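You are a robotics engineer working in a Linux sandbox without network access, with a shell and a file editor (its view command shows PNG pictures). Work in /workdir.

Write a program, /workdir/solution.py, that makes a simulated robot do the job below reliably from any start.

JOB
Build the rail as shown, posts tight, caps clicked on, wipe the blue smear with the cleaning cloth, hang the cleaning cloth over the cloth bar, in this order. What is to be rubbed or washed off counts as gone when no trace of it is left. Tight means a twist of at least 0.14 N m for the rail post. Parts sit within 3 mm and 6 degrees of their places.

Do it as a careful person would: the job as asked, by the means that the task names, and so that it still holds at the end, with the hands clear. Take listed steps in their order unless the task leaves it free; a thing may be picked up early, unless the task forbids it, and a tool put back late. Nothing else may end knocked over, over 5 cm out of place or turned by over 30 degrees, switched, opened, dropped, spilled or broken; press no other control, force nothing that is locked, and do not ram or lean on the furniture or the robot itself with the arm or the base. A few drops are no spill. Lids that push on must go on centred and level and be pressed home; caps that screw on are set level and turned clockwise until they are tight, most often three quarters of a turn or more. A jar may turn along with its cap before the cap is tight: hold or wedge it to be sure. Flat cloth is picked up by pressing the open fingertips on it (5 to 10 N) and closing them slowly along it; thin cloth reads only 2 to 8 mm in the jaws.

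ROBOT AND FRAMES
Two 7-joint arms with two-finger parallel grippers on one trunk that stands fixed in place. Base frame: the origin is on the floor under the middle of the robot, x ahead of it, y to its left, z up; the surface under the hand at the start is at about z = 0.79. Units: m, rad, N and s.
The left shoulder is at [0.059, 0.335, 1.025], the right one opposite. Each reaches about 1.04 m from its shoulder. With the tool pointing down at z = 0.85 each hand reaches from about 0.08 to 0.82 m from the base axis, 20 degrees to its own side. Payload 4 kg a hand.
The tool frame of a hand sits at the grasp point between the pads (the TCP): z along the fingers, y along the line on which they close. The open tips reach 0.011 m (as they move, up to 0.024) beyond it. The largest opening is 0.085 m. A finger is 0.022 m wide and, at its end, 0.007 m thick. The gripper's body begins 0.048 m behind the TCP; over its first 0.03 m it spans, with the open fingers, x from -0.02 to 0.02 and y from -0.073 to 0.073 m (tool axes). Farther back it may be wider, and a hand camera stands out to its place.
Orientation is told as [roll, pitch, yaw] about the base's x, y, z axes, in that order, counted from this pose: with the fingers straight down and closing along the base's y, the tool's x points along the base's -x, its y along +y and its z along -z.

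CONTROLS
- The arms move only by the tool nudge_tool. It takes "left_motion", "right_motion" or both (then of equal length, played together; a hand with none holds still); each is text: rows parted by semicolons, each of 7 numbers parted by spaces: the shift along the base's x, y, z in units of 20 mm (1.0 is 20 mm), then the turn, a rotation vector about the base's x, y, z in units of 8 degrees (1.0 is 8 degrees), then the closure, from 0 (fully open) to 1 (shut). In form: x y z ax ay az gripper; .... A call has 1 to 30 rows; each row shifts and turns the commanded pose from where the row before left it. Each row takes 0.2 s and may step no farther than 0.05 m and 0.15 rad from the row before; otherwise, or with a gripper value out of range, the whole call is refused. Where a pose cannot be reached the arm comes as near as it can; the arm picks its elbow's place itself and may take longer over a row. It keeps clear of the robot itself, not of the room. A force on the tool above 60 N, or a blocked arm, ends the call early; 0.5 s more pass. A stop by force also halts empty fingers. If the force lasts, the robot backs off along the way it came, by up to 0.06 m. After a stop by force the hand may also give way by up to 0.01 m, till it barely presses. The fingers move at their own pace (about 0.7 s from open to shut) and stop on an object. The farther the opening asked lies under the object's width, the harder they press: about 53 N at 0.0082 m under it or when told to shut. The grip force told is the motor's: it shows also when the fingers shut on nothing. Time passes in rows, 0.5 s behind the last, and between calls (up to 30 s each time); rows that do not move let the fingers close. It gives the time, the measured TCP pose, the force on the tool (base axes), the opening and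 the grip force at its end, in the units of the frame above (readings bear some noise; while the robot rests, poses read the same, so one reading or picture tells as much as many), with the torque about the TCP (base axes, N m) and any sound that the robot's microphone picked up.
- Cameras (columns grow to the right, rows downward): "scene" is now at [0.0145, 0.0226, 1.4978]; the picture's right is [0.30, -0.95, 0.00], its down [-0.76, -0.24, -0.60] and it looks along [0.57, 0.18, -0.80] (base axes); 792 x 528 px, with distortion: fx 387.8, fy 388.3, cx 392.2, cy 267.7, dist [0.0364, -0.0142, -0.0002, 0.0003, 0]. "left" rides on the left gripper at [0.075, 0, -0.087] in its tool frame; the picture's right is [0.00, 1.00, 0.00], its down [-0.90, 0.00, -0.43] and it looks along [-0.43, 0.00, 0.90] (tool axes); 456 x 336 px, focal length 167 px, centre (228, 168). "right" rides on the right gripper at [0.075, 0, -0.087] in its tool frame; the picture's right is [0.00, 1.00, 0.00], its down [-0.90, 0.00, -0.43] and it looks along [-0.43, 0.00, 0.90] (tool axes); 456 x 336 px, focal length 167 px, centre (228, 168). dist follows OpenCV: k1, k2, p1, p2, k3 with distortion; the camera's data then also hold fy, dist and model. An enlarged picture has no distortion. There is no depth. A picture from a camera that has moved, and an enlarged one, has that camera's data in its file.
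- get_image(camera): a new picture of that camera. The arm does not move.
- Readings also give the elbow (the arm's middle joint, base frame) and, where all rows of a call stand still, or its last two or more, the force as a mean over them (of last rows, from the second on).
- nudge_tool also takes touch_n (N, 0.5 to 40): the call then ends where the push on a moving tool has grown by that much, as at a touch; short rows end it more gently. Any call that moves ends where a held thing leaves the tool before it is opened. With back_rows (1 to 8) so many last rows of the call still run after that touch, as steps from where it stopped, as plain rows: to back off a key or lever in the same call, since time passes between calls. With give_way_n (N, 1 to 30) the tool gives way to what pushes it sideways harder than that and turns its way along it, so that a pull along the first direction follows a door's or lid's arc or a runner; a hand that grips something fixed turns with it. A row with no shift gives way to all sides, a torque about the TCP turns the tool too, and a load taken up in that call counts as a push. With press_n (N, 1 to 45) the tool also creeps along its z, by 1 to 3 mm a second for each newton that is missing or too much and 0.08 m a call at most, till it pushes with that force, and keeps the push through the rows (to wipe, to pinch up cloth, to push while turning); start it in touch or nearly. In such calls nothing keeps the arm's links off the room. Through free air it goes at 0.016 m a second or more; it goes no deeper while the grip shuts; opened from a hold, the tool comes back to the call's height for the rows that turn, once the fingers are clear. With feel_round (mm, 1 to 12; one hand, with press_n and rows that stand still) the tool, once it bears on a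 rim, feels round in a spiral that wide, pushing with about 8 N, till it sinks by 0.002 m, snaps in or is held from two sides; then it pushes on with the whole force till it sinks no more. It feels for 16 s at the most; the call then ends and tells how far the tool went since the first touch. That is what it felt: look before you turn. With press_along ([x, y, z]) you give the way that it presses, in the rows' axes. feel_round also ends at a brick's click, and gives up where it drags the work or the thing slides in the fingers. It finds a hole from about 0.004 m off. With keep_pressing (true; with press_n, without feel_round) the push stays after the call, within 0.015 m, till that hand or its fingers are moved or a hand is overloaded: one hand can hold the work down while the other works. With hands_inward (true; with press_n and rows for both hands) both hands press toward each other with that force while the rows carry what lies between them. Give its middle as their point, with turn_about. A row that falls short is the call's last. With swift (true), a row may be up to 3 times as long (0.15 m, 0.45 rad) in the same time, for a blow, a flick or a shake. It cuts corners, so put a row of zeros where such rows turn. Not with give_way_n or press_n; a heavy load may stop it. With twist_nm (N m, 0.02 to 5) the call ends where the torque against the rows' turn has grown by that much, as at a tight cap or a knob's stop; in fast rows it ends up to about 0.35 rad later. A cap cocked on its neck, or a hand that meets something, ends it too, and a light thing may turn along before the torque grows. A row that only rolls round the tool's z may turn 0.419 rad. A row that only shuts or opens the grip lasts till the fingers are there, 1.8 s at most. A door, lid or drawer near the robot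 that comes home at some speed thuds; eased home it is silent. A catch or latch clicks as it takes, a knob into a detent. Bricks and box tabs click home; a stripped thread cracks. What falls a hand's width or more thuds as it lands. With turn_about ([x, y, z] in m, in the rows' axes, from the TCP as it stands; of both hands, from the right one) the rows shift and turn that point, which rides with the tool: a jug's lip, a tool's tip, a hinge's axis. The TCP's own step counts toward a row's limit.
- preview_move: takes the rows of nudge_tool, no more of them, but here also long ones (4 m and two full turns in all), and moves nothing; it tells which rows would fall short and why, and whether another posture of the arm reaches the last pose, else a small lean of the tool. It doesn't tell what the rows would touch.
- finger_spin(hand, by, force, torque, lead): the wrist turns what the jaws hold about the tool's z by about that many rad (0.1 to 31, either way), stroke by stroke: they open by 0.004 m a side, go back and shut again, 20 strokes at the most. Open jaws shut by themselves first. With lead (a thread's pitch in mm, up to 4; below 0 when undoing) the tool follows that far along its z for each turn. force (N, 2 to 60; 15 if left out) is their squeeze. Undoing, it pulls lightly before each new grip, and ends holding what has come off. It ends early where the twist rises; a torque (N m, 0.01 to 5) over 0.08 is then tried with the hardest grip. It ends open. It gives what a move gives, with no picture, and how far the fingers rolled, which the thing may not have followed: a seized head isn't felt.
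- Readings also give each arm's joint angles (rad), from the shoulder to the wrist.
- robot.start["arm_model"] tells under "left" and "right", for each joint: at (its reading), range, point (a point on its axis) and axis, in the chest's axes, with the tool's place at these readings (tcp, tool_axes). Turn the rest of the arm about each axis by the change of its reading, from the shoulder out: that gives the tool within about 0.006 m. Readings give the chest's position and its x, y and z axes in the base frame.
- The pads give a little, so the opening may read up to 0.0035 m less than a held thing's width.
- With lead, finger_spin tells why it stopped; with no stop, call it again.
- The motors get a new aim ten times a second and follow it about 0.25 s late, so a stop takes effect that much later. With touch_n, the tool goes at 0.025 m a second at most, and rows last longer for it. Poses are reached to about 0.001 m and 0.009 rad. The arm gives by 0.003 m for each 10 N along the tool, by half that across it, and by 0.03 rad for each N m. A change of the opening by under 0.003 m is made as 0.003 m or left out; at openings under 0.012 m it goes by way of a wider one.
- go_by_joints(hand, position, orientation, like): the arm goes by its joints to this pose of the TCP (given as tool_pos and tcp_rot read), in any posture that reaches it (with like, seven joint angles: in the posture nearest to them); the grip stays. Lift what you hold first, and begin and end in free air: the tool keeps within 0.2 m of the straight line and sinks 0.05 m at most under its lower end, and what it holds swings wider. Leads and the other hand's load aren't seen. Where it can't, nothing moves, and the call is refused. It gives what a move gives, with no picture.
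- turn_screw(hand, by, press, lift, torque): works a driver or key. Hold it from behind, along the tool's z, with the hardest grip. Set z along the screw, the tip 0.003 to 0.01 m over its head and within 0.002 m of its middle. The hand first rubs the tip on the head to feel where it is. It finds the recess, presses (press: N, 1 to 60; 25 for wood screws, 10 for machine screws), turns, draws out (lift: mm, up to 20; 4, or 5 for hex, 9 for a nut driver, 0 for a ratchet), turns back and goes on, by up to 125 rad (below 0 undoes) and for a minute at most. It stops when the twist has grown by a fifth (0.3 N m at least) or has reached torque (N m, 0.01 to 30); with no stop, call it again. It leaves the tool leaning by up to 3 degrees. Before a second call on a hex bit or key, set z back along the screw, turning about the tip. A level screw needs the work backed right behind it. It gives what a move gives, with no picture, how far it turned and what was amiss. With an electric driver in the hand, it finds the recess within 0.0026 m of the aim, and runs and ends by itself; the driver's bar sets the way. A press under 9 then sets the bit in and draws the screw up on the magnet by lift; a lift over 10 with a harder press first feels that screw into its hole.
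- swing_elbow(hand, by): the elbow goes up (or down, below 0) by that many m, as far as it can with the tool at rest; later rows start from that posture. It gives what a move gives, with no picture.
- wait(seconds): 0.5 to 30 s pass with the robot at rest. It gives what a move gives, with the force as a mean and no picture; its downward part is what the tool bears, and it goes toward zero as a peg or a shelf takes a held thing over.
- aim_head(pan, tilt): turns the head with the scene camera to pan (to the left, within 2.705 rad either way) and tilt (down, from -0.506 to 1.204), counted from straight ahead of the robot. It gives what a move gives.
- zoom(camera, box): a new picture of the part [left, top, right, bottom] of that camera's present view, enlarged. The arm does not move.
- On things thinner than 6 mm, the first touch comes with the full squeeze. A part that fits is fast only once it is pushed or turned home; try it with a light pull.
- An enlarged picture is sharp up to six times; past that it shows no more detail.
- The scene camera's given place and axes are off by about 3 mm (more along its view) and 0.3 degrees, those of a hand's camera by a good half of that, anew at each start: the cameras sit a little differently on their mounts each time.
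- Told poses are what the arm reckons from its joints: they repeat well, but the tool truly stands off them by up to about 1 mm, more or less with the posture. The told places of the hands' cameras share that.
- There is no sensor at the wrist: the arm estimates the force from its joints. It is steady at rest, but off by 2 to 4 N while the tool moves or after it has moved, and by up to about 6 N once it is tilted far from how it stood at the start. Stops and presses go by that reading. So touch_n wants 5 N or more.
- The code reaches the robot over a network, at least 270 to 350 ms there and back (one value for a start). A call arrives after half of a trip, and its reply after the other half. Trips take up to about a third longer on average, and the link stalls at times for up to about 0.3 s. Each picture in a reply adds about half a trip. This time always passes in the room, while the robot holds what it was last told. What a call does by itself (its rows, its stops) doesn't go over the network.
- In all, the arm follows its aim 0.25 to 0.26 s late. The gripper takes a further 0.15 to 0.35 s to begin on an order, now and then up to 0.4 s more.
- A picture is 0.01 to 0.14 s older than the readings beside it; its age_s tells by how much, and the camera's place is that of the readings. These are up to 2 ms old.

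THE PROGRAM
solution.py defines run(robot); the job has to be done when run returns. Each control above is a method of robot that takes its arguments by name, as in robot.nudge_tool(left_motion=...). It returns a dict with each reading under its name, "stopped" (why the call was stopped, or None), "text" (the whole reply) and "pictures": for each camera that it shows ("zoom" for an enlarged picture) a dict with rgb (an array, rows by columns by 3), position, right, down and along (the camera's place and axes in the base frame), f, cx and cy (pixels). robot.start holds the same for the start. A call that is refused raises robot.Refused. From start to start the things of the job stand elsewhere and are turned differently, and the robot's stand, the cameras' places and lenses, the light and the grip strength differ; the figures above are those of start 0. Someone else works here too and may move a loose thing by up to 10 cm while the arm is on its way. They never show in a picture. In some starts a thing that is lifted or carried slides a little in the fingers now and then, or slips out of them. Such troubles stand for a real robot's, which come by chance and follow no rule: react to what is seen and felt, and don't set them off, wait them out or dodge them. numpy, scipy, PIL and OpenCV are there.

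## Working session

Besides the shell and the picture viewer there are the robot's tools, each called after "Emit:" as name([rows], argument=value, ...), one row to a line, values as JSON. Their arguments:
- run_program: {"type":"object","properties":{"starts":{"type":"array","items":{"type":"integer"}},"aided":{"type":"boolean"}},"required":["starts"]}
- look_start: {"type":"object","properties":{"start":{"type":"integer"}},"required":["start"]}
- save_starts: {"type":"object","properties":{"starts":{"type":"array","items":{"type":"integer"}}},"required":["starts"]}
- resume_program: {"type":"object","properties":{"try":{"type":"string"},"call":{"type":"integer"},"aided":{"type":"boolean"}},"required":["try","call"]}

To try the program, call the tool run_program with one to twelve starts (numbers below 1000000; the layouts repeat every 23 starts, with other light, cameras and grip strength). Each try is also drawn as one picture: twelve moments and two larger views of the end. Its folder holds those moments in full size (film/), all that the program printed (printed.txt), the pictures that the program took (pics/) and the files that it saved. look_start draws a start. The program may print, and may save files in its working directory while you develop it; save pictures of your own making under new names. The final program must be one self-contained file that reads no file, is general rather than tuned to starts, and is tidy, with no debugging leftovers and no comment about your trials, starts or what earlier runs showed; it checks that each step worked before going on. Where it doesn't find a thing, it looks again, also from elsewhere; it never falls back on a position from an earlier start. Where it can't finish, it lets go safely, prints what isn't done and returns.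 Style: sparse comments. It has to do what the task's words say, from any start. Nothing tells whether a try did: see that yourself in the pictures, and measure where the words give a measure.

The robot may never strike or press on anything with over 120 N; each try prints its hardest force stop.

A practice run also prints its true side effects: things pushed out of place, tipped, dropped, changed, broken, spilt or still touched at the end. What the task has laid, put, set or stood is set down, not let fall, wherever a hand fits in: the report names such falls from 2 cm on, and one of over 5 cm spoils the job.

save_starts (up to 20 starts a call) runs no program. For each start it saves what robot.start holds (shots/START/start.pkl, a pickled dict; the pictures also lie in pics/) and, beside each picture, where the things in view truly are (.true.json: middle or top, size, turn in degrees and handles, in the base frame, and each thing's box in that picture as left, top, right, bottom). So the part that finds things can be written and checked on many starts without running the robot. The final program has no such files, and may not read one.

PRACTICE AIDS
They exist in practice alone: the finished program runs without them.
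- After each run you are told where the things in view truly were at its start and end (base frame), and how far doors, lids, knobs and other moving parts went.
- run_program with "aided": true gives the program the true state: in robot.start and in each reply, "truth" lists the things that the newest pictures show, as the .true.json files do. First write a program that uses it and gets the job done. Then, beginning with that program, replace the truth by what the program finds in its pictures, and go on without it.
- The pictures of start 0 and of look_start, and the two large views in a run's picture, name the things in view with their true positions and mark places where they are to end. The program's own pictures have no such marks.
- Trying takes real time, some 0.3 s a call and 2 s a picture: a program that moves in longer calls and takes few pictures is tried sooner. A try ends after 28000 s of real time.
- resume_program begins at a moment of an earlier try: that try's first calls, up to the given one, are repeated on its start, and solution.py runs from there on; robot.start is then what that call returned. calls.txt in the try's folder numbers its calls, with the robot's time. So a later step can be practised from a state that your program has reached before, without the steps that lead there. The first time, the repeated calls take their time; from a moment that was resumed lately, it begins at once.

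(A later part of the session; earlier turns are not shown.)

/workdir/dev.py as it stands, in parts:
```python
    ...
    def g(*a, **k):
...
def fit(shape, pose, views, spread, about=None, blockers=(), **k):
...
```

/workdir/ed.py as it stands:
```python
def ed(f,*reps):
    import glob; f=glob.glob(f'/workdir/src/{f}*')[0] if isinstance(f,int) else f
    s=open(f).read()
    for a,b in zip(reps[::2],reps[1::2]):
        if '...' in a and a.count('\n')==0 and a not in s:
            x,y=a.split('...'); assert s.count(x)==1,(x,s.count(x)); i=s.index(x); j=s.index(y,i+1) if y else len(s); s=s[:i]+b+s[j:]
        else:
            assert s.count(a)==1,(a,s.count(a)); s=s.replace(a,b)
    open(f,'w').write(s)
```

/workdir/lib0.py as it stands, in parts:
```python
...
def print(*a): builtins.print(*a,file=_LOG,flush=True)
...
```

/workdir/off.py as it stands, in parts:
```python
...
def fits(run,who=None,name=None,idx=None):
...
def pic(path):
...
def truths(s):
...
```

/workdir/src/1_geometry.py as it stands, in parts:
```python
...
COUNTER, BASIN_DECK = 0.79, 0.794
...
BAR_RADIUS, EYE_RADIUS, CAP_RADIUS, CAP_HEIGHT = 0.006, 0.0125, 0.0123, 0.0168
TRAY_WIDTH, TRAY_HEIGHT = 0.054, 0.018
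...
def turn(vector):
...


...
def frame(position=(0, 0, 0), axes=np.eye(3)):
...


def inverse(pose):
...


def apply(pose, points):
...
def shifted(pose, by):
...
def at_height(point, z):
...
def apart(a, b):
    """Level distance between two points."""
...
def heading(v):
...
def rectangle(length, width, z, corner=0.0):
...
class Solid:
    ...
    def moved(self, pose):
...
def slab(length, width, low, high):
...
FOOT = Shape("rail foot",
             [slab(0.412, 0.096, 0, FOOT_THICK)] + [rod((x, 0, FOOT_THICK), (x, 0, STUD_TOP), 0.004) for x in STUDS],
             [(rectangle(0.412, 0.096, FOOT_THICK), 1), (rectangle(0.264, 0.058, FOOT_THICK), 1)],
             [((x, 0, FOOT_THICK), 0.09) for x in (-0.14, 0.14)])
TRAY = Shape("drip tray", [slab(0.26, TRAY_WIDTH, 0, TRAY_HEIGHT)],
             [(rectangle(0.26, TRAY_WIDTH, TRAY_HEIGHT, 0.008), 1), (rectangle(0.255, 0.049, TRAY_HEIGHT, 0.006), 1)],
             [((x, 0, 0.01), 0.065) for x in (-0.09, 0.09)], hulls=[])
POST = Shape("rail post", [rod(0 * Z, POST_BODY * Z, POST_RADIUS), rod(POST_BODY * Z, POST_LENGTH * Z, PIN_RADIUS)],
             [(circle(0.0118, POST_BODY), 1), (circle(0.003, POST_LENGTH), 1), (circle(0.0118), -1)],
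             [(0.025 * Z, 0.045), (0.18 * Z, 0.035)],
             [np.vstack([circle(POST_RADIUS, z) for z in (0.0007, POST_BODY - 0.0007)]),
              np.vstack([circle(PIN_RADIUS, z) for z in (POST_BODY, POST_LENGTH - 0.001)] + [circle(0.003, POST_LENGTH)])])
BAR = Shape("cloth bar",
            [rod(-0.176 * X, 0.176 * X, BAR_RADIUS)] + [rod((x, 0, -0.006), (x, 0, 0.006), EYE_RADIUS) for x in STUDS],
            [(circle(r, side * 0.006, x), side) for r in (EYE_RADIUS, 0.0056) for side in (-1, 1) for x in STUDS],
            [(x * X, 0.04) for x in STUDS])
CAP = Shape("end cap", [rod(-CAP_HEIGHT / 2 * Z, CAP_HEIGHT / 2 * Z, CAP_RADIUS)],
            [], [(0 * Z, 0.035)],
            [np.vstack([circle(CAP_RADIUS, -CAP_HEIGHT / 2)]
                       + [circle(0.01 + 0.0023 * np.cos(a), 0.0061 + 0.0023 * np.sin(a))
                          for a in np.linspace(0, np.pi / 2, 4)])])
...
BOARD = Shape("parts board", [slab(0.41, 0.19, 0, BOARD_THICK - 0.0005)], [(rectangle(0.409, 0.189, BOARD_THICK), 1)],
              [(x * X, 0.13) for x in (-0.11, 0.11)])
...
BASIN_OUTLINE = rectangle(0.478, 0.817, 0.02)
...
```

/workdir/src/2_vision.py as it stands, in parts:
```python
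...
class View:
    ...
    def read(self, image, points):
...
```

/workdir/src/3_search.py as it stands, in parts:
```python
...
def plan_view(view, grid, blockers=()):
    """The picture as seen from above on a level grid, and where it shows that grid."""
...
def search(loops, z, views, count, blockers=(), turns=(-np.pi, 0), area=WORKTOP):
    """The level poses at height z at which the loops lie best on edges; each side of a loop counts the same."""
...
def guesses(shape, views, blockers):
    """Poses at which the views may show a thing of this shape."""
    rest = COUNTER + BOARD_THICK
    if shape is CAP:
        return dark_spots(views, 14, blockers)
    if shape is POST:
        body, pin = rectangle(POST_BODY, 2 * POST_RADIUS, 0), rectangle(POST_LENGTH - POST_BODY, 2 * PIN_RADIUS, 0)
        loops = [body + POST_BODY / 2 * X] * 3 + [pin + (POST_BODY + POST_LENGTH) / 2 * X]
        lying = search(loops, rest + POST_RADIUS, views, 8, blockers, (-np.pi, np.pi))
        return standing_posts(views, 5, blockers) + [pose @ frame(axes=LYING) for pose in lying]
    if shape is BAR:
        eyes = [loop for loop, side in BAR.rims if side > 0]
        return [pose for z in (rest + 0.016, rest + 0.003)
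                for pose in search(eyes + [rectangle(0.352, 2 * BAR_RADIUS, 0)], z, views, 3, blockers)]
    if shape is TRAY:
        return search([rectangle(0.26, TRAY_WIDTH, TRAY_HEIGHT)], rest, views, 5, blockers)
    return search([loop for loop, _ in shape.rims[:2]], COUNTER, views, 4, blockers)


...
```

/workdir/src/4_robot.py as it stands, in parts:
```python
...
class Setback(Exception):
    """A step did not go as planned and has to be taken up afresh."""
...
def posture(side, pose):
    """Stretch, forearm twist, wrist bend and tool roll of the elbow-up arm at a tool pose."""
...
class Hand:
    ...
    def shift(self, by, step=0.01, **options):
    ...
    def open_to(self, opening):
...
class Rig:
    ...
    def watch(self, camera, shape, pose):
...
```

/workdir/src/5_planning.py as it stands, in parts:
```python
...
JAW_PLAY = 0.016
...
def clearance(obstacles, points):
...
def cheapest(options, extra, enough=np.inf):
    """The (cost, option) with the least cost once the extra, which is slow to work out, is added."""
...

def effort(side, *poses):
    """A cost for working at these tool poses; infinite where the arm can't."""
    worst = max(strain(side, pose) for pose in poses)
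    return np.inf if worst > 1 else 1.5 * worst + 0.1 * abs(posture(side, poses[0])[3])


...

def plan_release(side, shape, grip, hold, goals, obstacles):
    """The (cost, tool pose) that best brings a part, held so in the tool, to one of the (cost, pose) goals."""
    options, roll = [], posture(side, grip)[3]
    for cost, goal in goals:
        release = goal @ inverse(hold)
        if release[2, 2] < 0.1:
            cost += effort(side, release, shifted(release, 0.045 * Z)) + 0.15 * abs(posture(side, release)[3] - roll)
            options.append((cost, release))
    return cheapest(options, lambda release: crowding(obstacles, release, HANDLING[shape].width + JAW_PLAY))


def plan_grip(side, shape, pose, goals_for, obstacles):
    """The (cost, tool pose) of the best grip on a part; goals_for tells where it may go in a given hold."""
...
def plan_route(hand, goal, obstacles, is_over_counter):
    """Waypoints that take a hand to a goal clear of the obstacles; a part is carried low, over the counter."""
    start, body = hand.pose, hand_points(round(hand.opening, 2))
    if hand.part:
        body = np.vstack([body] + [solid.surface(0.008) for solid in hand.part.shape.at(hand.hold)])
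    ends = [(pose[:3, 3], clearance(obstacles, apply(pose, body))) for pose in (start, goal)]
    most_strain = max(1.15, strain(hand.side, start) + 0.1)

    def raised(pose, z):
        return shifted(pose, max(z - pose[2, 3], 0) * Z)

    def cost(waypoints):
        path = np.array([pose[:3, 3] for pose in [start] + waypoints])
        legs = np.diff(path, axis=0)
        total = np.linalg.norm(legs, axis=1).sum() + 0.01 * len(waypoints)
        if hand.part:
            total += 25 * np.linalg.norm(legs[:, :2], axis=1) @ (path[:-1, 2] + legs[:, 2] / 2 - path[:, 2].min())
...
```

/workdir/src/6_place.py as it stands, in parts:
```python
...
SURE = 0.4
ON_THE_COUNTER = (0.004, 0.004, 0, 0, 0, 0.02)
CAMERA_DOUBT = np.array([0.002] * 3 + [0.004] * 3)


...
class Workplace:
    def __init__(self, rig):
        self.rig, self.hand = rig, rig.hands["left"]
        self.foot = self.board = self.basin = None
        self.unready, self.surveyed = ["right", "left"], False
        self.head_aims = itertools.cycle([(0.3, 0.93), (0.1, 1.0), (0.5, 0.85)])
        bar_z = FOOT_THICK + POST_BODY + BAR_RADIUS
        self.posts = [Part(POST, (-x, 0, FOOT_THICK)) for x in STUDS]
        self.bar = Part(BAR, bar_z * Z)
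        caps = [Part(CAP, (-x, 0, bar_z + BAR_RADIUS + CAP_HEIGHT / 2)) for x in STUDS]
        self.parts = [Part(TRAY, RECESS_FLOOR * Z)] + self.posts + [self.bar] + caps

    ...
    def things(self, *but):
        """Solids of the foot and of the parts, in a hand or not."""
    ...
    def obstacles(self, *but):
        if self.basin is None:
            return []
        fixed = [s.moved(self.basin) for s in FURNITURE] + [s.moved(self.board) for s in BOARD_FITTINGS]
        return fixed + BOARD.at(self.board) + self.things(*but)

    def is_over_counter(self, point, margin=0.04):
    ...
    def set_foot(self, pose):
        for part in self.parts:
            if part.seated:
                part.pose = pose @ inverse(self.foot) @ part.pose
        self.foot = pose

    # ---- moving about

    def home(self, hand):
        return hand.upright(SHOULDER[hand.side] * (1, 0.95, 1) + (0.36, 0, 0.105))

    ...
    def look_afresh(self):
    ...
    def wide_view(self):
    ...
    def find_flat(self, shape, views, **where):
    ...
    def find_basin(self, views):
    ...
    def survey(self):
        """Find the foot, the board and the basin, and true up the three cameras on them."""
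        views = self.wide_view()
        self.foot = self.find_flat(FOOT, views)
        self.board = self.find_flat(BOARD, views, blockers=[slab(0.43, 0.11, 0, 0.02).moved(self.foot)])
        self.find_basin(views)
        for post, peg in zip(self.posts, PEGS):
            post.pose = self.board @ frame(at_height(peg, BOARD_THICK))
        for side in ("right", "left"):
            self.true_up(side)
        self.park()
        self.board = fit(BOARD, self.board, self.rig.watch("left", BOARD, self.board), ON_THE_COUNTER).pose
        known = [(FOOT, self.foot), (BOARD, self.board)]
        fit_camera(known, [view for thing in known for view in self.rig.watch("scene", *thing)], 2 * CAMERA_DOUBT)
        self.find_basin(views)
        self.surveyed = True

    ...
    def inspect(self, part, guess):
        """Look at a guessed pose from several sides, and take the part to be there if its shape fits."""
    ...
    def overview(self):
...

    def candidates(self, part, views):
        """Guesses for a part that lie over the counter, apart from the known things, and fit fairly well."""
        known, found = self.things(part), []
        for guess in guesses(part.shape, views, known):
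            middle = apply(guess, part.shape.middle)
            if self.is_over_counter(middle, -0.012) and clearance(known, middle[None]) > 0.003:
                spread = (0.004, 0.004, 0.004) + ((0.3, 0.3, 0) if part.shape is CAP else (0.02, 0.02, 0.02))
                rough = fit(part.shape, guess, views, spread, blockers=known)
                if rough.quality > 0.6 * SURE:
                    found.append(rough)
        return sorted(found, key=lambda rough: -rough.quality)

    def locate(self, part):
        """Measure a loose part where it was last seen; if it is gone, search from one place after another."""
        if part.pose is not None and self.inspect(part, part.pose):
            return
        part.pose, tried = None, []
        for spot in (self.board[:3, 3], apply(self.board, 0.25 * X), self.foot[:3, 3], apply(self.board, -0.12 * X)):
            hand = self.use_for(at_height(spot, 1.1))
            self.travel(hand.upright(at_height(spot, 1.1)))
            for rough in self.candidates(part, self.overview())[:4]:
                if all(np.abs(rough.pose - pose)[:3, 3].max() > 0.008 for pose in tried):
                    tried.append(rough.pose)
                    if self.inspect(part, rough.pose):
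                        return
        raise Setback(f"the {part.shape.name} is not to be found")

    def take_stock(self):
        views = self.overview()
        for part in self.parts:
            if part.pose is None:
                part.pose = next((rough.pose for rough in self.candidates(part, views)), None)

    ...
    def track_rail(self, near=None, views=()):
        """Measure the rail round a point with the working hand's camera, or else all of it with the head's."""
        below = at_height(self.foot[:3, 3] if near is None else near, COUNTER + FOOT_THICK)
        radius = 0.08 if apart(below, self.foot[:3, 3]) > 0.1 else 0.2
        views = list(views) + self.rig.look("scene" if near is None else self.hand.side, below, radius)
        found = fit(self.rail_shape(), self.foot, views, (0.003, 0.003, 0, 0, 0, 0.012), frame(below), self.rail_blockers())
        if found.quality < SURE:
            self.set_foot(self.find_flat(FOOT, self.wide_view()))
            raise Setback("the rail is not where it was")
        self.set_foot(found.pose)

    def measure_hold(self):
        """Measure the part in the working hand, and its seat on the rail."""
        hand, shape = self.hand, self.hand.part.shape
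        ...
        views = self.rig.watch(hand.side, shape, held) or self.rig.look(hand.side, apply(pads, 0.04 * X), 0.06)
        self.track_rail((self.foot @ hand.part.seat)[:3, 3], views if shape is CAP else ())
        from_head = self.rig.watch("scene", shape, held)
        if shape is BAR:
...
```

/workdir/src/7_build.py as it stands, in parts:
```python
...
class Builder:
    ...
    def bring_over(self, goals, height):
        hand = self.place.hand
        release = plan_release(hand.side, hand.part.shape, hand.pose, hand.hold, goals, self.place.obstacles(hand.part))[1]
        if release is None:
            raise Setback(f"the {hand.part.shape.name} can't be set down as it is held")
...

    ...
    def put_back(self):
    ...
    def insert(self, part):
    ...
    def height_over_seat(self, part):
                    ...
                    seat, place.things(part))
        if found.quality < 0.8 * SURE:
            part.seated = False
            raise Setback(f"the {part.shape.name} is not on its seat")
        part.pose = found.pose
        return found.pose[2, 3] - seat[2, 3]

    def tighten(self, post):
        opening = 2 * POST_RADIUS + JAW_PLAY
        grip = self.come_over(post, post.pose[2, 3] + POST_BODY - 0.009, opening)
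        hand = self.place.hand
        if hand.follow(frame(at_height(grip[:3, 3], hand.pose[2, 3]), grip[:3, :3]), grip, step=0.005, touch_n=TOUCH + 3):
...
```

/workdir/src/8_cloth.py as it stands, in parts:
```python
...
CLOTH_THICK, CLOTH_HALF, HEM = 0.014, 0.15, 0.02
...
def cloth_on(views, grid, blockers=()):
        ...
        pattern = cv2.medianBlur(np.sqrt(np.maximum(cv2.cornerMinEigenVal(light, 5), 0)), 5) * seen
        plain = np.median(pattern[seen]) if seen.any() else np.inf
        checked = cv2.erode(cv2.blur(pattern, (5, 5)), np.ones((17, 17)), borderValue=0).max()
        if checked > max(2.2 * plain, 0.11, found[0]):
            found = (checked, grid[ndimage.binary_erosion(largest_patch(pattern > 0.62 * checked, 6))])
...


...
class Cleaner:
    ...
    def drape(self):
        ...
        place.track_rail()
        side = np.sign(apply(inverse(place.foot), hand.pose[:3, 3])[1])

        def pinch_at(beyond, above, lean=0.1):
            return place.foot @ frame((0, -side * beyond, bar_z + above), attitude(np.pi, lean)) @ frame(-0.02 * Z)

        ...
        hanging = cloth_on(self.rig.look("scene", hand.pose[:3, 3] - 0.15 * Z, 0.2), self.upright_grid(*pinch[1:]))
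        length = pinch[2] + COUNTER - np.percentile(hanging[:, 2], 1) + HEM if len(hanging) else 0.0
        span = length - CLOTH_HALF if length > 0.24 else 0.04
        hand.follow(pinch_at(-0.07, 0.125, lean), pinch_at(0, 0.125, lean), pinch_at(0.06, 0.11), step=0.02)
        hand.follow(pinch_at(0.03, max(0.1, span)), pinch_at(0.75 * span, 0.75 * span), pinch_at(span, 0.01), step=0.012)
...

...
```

View /tmp/m.png

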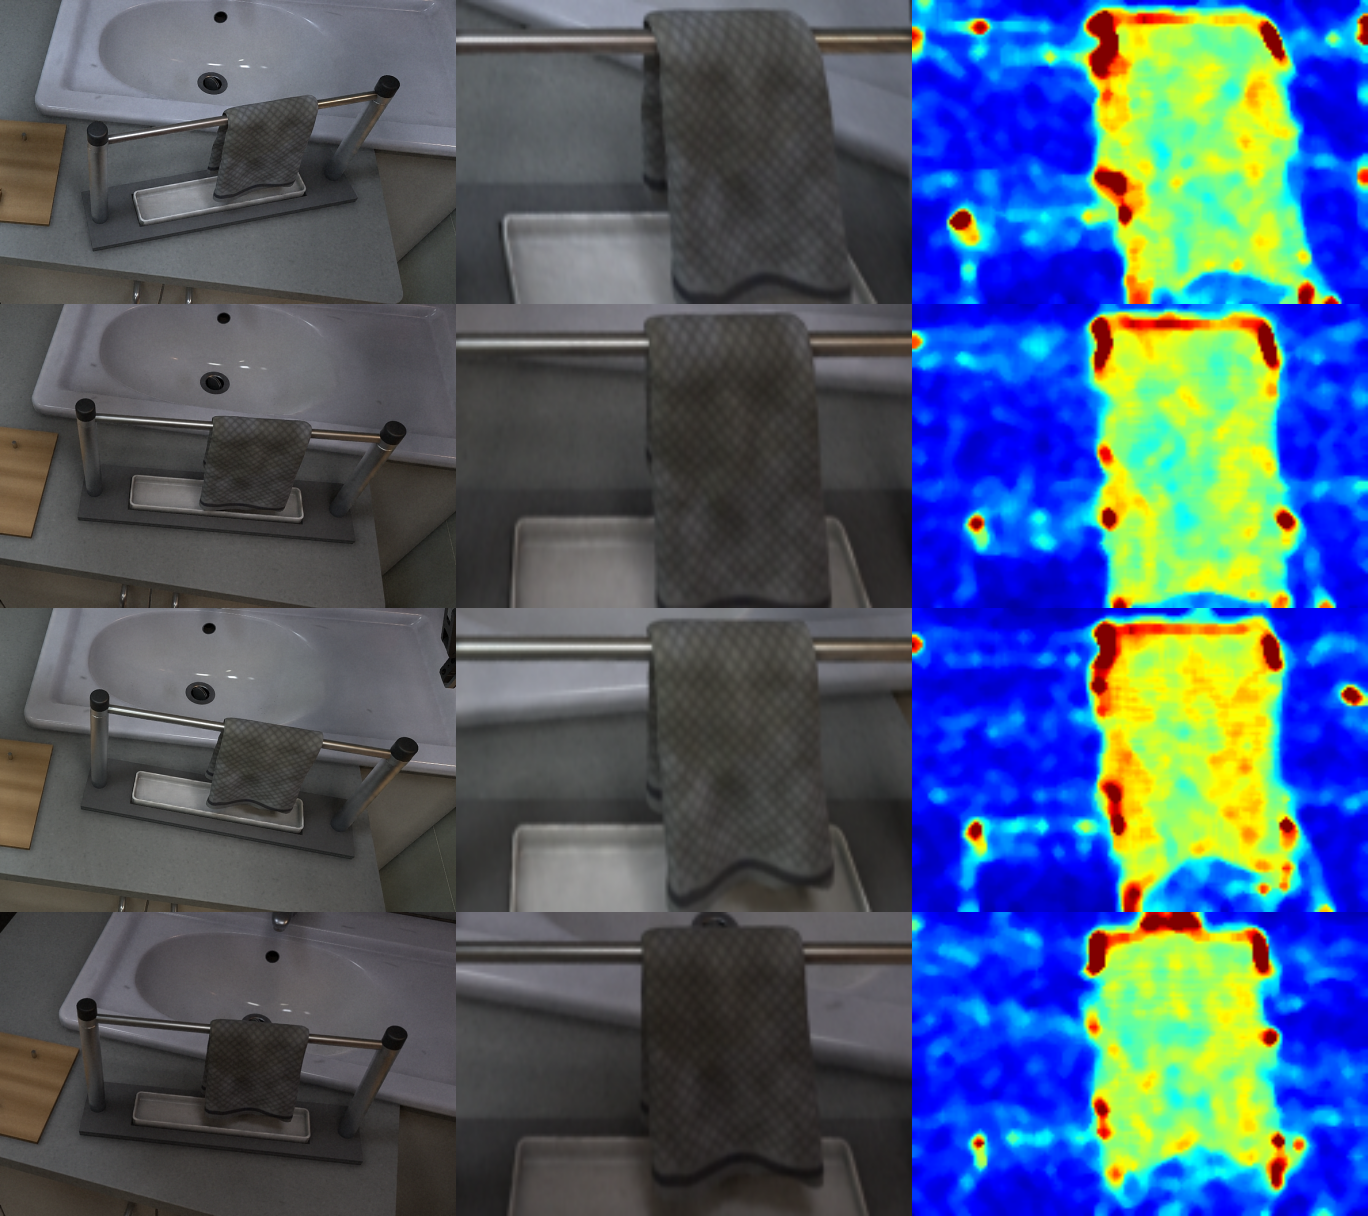

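```bash
cd /workdir; cat > /tmp/a.py <<'E'
exec(open('/workdir/off.py').read())
for s in (3,1,2,5,17):
  out=[]
  for f in fits(f'020_start{s}',who=['cloth']):
   for view in f['views']:
    grid=f['grid'].astype(float)
    image, seen = plan_view(view, grid)
    light = image.mean(-1) - cv2.GaussianBlur(image.mean(-1), (0, 0), 2)
    pattern = cv2.medianBlur(np.sqrt(np.maximum(cv2.cornerMinEigenVal(light, 5), 0)), 5) * seen
    checked = cv2.erode(cv2.blur(pattern, (5, 5)), np.ones((17, 17)), borderValue=0).max()
    if f['i']<90 or s==1: out.append('%d%s:%.2f/%.1f'%(f['i'],'s' if view.rgb.shape[1]>500 else 'h',checked,checked/np.percentile(pattern[seen],25)))
  print(s,*out)
_p=peaks; SC=[]
def peaks(score,count):
    r=_p(score,count); SC.extend(score[k] for k in r); return r
for s in (11,1,2,3,5,17):
    P=sorted(glob.glob(f'/workdir/runs/020_start{s}/pics/*zoom*.png'))[0]; v=pic(P)
    for S in (FOOT,BOARD):
        SC.clear(); G=search([l for l,_ in S.rims],COUNTER,[v],8); t=[k['centre'] for k in truths(s) if k['name']==S.name][0]
        print(s,S.name,*['%s%.2f'%('*' if apart(g[:3,3],t)<0.02 else '',c) for g,c in zip(G,SC)])
    SC.clear(); G=search([BASIN_OUTLINE], COUNTER, [v], 3, turns=(-0.1, 0.1), area=((0.55, 1.1), (-0.5, 0.3))); t=[k['centre'] for k in truths(s) if k['name']=='blue smear'][0]
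    print('   basin',np.round(SC,2),(t-G[0][:3,3])[:2])
E
python3 /tmp/a.py
```

```text
3 80s:0.34/8.6 80s:0.27/7.0 81h:0.32/14.9 82h:0.22/10.6 85s:0.27/5.8 86s:0.23/3.9 87s:0.24/6.7 87s:0.21/6.1 88h:0.09/2.5 89s:0.22/6.3 89s:0.20/5.5
1 113s:0.29/8.1 113s:0.24/6.8 114h:0.27/11.4 115h:0.20/8.8 118s:0.27/6.4 119s:0.23/3.9
2 71s:0.30/10.6 71s:0.27/9.6 72h:0.27/7.7 73h:0.19/5.9 76s:0.29/8.4 77s:0.24/4.7
5 71s:0.29/7.8 71s:0.24/6.6 72h:0.36/15.7 73h:0.22/10.2 76s:0.22/4.9 77s:0.23/3.9
17 71s:0.26/7.3 71s:0.24/7.0 72h:0.29/9.3 73h:0.21/7.0 76s:0.25/5.5 77s:0.22/3.6
11 rail foot *0.30 0.30 0.20 0.19 0.18 0.18 0.18 0.18
11 parts board 0.30 *0.29 0.29 0.29 0.27 0.25 0.25 0.24
   basin [0.45 0.33 0.31] [-0.1197 -0.2537]
1 rail foot *0.36 0.30 0.21 0.20 0.20 0.19 0.19 0.19
1 parts board *0.41 0.34 0.31 0.31 0.30 0.28 0.28 0.27
   basin [0.57 0.36 0.35] [-0.1037 -0.2457]
2 rail foot *0.40 0.34 0.22 0.22 0.21 0.21 0.20 0.19
2 parts board *0.40 0.33 0.31 0.30 0.29 0.29 0.26 0.26
   basin [0.55 0.36 0.35] [-0.1017 -0.2377]
3 rail foot *0.32 0.31 0.22 0.21 0.21 0.20 0.20 0.20
3 parts board *0.36 0.29 0.28 0.28 0.27 0.26 0.25 0.25
   basin [0.51 0.38 0.34] [-0.1157 -0.2377]
5 rail foot *0.34 0.29 0.24 0.22 0.22 0.21 0.21 0.21
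5 parts board *0.38 0.29 0.29 0.29 0.28 0.27 0.26 0.26
   basin [0.54 0.37 0.37] [-0.1137 -0.2357]
17 rail foot *0.40 0.35 0.22 0.21 0.21 0.20 0.20 0.20
17 parts board *0.37 0.32 0.31 0.31 0.29 0.27 0.27 0.26
   basin [0.54 0.33 0.32] [-0.0937 -0.2377]
```

```bash
cd /workdir; cat > /tmp/e.py <<'E'
exec(open('/workdir/ed.py').read())
ed(3,'''        return [pose for z in (rest + 0.016, rest + 0.003)
                for pose in search(eyes + [rectangle(0.352, 2 * BAR_RADIUS, 0)], z, views, 3, blockers)]
    if shape is TRAY:
        return search([rectangle(0.26, TRAY_WIDTH, TRAY_HEIGHT)], rest, views, 5, blockers)
    return search([loop for loop, _ in shape.rims[:2]], COUNTER, views, 4, blockers)
''','''        cradled, lying = (search(eyes + [rectangle(0.352, 2 * BAR_RADIUS, 0)], rest + height, views, 3, blockers)
                          for height in (0.016, 0.003))
        return [pose for pair in zip(cradled, lying) for pose in pair]
    return search([rectangle(0.26, TRAY_WIDTH, TRAY_HEIGHT)], rest, views, 5, blockers)
''')
ed(5,'def effort(side, *poses):','def effort(side, *poses, limit=1.0):','np.inf if worst > 1 else','np.inf if worst > limit else',
'def plan_release(side, shape, grip, hold, goals, obstacles):','def plan_release(side, shape, grip, hold, goals, obstacles, limit=0.9):',
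'''            cost += effort(side, release, shifted(release, 0.045 * Z)) + 0.15 * abs(posture(side, release)[3] - roll)
            options.append((cost, release))''','''            cost += effort(side, release, shifted(release, 0.045 * Z), limit=limit)
            options.append((cost + 0.15 * abs(posture(side, release)[3] - roll), release))''')
ed(6,'self.unready, self.surveyed = ["right", "left"], False','self.unready, self.surveyed, self.rail_lost = ["right", "left"], False, False',
'    def find_flat(self...    def find_basin','''    def find_flat(self, shape, views, blockers=()):
        """The pose of the foot or the board on the counter; the fit leaves room for the head camera's errors."""
        rough = search([loop for loop, _ in shape.rims], COUNTER, views, 10, blockers)
        rough = [guess for guess in rough if self.is_over_counter(guess[:3, 3], 0.02)][:3]
        fits = [fit(shape, guess, self.rig.watch("scene", shape, guess), ROUGHLY_FLAT, None, blockers) for guess in rough]
        fits = [found for found in fits if found.quality > SURE and found.support > 1.3 * SURE]
        if not fits:
            raise Setback(f"the {shape.name} is not to be seen")
        pose = max(fits, key=lambda found: found.support).pose
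        return frame(at_height(pose[:3, 3], COUNTER), turn(heading(pose[:3, 0]) * Z))

''',
'ON_THE_COUNTER = (0.004, 0.004, 0, 0, 0, 0.02)\n','ON_THE_COUNTER = (0.004, 0.004, 0, 0, 0, 0.02)\nROUGHLY_FLAT = (0.005, 0.005, 0.005, 0.004, 0.004, 0.02)\n',
'''        self.foot = self.find_flat(FOOT, views)
        self.board = self.find_flat(BOARD, views, blockers=[slab(0.43, 0.11, 0, 0.02).moved(self.foot)])
        self.find_basin(views)
''','''        self.find_basin(views)
        foot = self.find_flat(FOOT, views)
        self.foot, self.board = foot, self.find_flat(BOARD, views, [slab(0.43, 0.11, 0, 0.02).moved(foot)])
''',
'''        self.board = fit(BOARD, self.board, self.rig.watch("left", BOARD, self.board), ON_THE_COUNTER).pose
''','''        board = fit(BOARD, self.board, self.rig.watch("left", BOARD, self.board), ON_THE_COUNTER)
        if board.quality < 0.8 * SURE:
            raise Setback("the cameras don't agree on the parts board")
        self.board = board.pose
''',
'        if self.basin is None:\n','        if self.board is None:\n',
'    def candidates(self...    def locate','''    def candidates(self, part, views):
        """Rough poses for a part over the counter and apart from the known things, the likeliest first."""
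        shape, known = part.shape, self.things(part)
        poses = [pose for pose in guesses(shape, views, known) if self.is_over_counter(apply(pose, shape.middle), -0.012)
                 and clearance(known, apply(pose, [shape.middle])) > -0.003]
        if shape in (TRAY, BAR):
            return poses
        spread = (0.004, 0.004, 0.004) + ((0.3, 0.3, 0) if shape is CAP else (0.02, 0.02, 0.02))
        fits = sorted((fit(shape, pose, views, spread, blockers=known) for pose in poses), key=lambda found: -found.quality)
        return [found.pose for found in fits if found.quality > 0.6 * SURE]

''',
'''            for rough in self.candidates(part, self.overview())[:4]:
                if all(np.abs(rough.pose - pose)[:3, 3].max() > 0.008 for pose in tried):
                    tried.append(rough.pose)
                    if self.inspect(part, rough.pose):''','''            for guess in self.candidates(part, self.overview())[:4]:
                if all(np.abs(guess - pose)[:3, 3].max() > 0.008 for pose in tried):
                    tried.append(guess)
                    if self.inspect(part, guess):''',
'next((rough.pose for rough in self.candidates(part, views)), None)','next(iter(self.candidates(part, views)), None)',
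'''        if found.quality < SURE:
            self.set_foot(self.find_flat(FOOT, self.wide_view()))
            raise Setback("the rail is not where it was")
        self.set_foot(found.pose)
''','''        if found.quality < 0.8 * SURE:
            self.find_rail()
            raise Setback("the rail is not where it was")
        self.set_foot(found.pose)

    def find_rail(self):
        self.rail_lost = True
        self.set_foot(self.find_flat(FOOT, self.wide_view()))
        self.rail_lost = False
''',
'''        self.track_rail((self.foot @ hand.part.seat)[:3, 3], views if shape is CAP else ())
''','''        more = views if shape is CAP else self.rig.watch("scene", FOOT, self.foot) if shape is TRAY else []
        self.track_rail((self.foot @ hand.part.seat)[:3, 3], more)
''')
ed(7,'        for side in ("left", "right"):...        hand, hold = place','''        plan = lru_cache()(lambda side: plan_grip(side, shape, part.pose, goals_for, place.obstacles(part)))
        side = cheapest([(0.0, "left"), (4.0, "right")], lambda side: plan(side)[0])[1]
        if side is None:
            raise Setback(f"no hand can get a grip on the {shape.name}")
        grip = plan(side)[1]
''',
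'''        release = plan_release(hand.side, hand.part.shape, hand.pose, hand.hold, goals, self.place.obstacles(hand.part))[1]
''','''        obstacles = self.place.obstacles(hand.part)
        release = plan_release(hand.side, hand.part.shape, hand.pose, hand.hold, goals, obstacles, limit=1.1)[1]
''',
'''        if part.seated:
            (self.tighten if part.shape is POST else self.click)(part)
        elif self.place.hand.part and part.offers < 5:
            self.insert(part)
        elif self.place.hand.part:
            self.put_back()
        else:
''','''        if self.place.hand.part and part.offers < 5 and not self.place.rail_lost:
            self.insert(part)
        elif self.place.hand.part:
            self.put_back()
        elif self.place.rail_lost:
            self.place.look_afresh()
            self.place.find_rail()
        elif part.seated:
            (self.tighten if part.shape is POST else self.click)(part)
        else:
''',
'''        if hand.part:
            hand.shift(0.03 * Z)
        else:
            hand.open_to(hand.opening + JAW_PLAY)
            hand.shift(-0.04 * hand.pose[:3, 2] * (hand.pose[2, 3] < 1.05))
''','''        if not hand.part:
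            hand.open_to(hand.opening + JAW_PLAY)
            hand.shift(-0.04 * hand.pose[:3, 2] * (hand.pose[2, 3] < 1.05))
        elif clearance(self.place.obstacles(hand.part), apply(hand.pose @ hand.hold, hand.part.shape.corners)) < 0.015:
            hand.shift(0.03 * Z)
''')
ed(8,'plain = np.median(pattern[seen]) if','plain = np.percentile(pattern[seen], 25) if','max(2.2 * plain, 0.11, found[0])','max(2.6 * plain, 0.12, found[0])',
'''        side = np.sign(apply(inverse(place.foot), hand.pose[:3, 3])[1])
''','''        side, along = np.sign(apply(inverse(place.foot), hand.pose[:3, 3])[1]), 0.0
''','frame((0, -side * beyond, bar_z + above)','frame((along, -side * beyond, bar_z + above)',
'''        length = pinch[2] + COUNTER - np.percentile(hanging[:, 2], 1) + HEM if len(hanging) else 0.0
        span = length - CLOTH_HALF if length > 0.24 else 0.04
''','''        span = 0.037
        if len(hanging):
            hanging = apply(inverse(place.foot), hanging) - pinch
            along, length = np.clip(-hanging[:, 0].mean(), -0.04, 0.04), HEM - np.percentile(hanging[:, 2], 1)
            span = length - CLOTH_HALF if length > 0.24 else span
''')
E
python3 /tmp/e.py; ./mk dev.py; grep -h -A4 "drape$" runs/020_start*/log.txt | grep "cloth#\|nudge" | cut -c1-110;  grep -h "aim_h" runs/020_start11/log.txt | cut -c1-40
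```

```text
1759 solution.py
[646 1198s]  ~ nudge r (470.6 -63.4 1136.0 yaw 93.4 tilt 173.7) F[ 0.7  0.8 -1. ] w0.0079 g48.2 q[ 0.3  0.4 -0
[648 1198s]  cloth#118 4025 [ 0.4722 -0.0898  1.0321] [ 0.4677 -0.1515  0.9581] [ 0.4762 -0.0178  1.1141]
[413 832s]  ~ nudge r (584.3 52.4 1133.1 yaw 99.4 tilt 148.1) F[1.9 0.4 0.2] w0.0072 g51.8 q[ 0.3  0.8 -0.4  0
[415 832s]  cloth#76 4943 [0.5853 0.0458 1.0166] [ 0.5727 -0.0308  0.9241] [0.5982 0.1211 1.1141]
[398 820s]  ~ nudge r (486.8 -125.6 1134.3 yaw 86.2 tilt 174.2) F[-0.4 -0.3 -0.8] w0.0077 g36.1 q[ 0.1  0.4 -0
[400 820s]  cloth#76 4036 [ 0.4846 -0.1589  1.025 ] [ 0.4811 -0.2149  0.9304] [ 0.4891 -0.0892  1.1124]
[483 990s]  ~ nudge r (516.5 -82.4 1133.6 yaw 109.1 tilt 174.1) F[-1.3  1.1  0.5] w0.0072 g35.9 q[ 0.3  0.5 -0
[485 990s]  cloth#85 4895 [ 0.5281 -0.116   1.0282] [ 0.5027 -0.1859  0.9477] [ 0.5523 -0.0423  1.1117]
[404 834s]  ~ nudge r (526.5 -115.2 1133.9 yaw 97.0 tilt 173.9) F[ 0.1 -1.2  0.4] w0.0073 g40.3 q[ 0.4  0.5  0
[406 834s]  cloth#76 5207 [ 0.5299 -0.1424  1.0213] [ 0.5177 -0.2166  0.928 ] [ 0.5391 -0.0439  1.112 ]
[24 40s] ~ aim_h r (478.6 -319.7 1554.4 
[36 51s] ~ aim_h r (478.6 -319.7 1554.4 
[50 71s] ~ aim_h r (418.4 -317.9 1129.7 
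```

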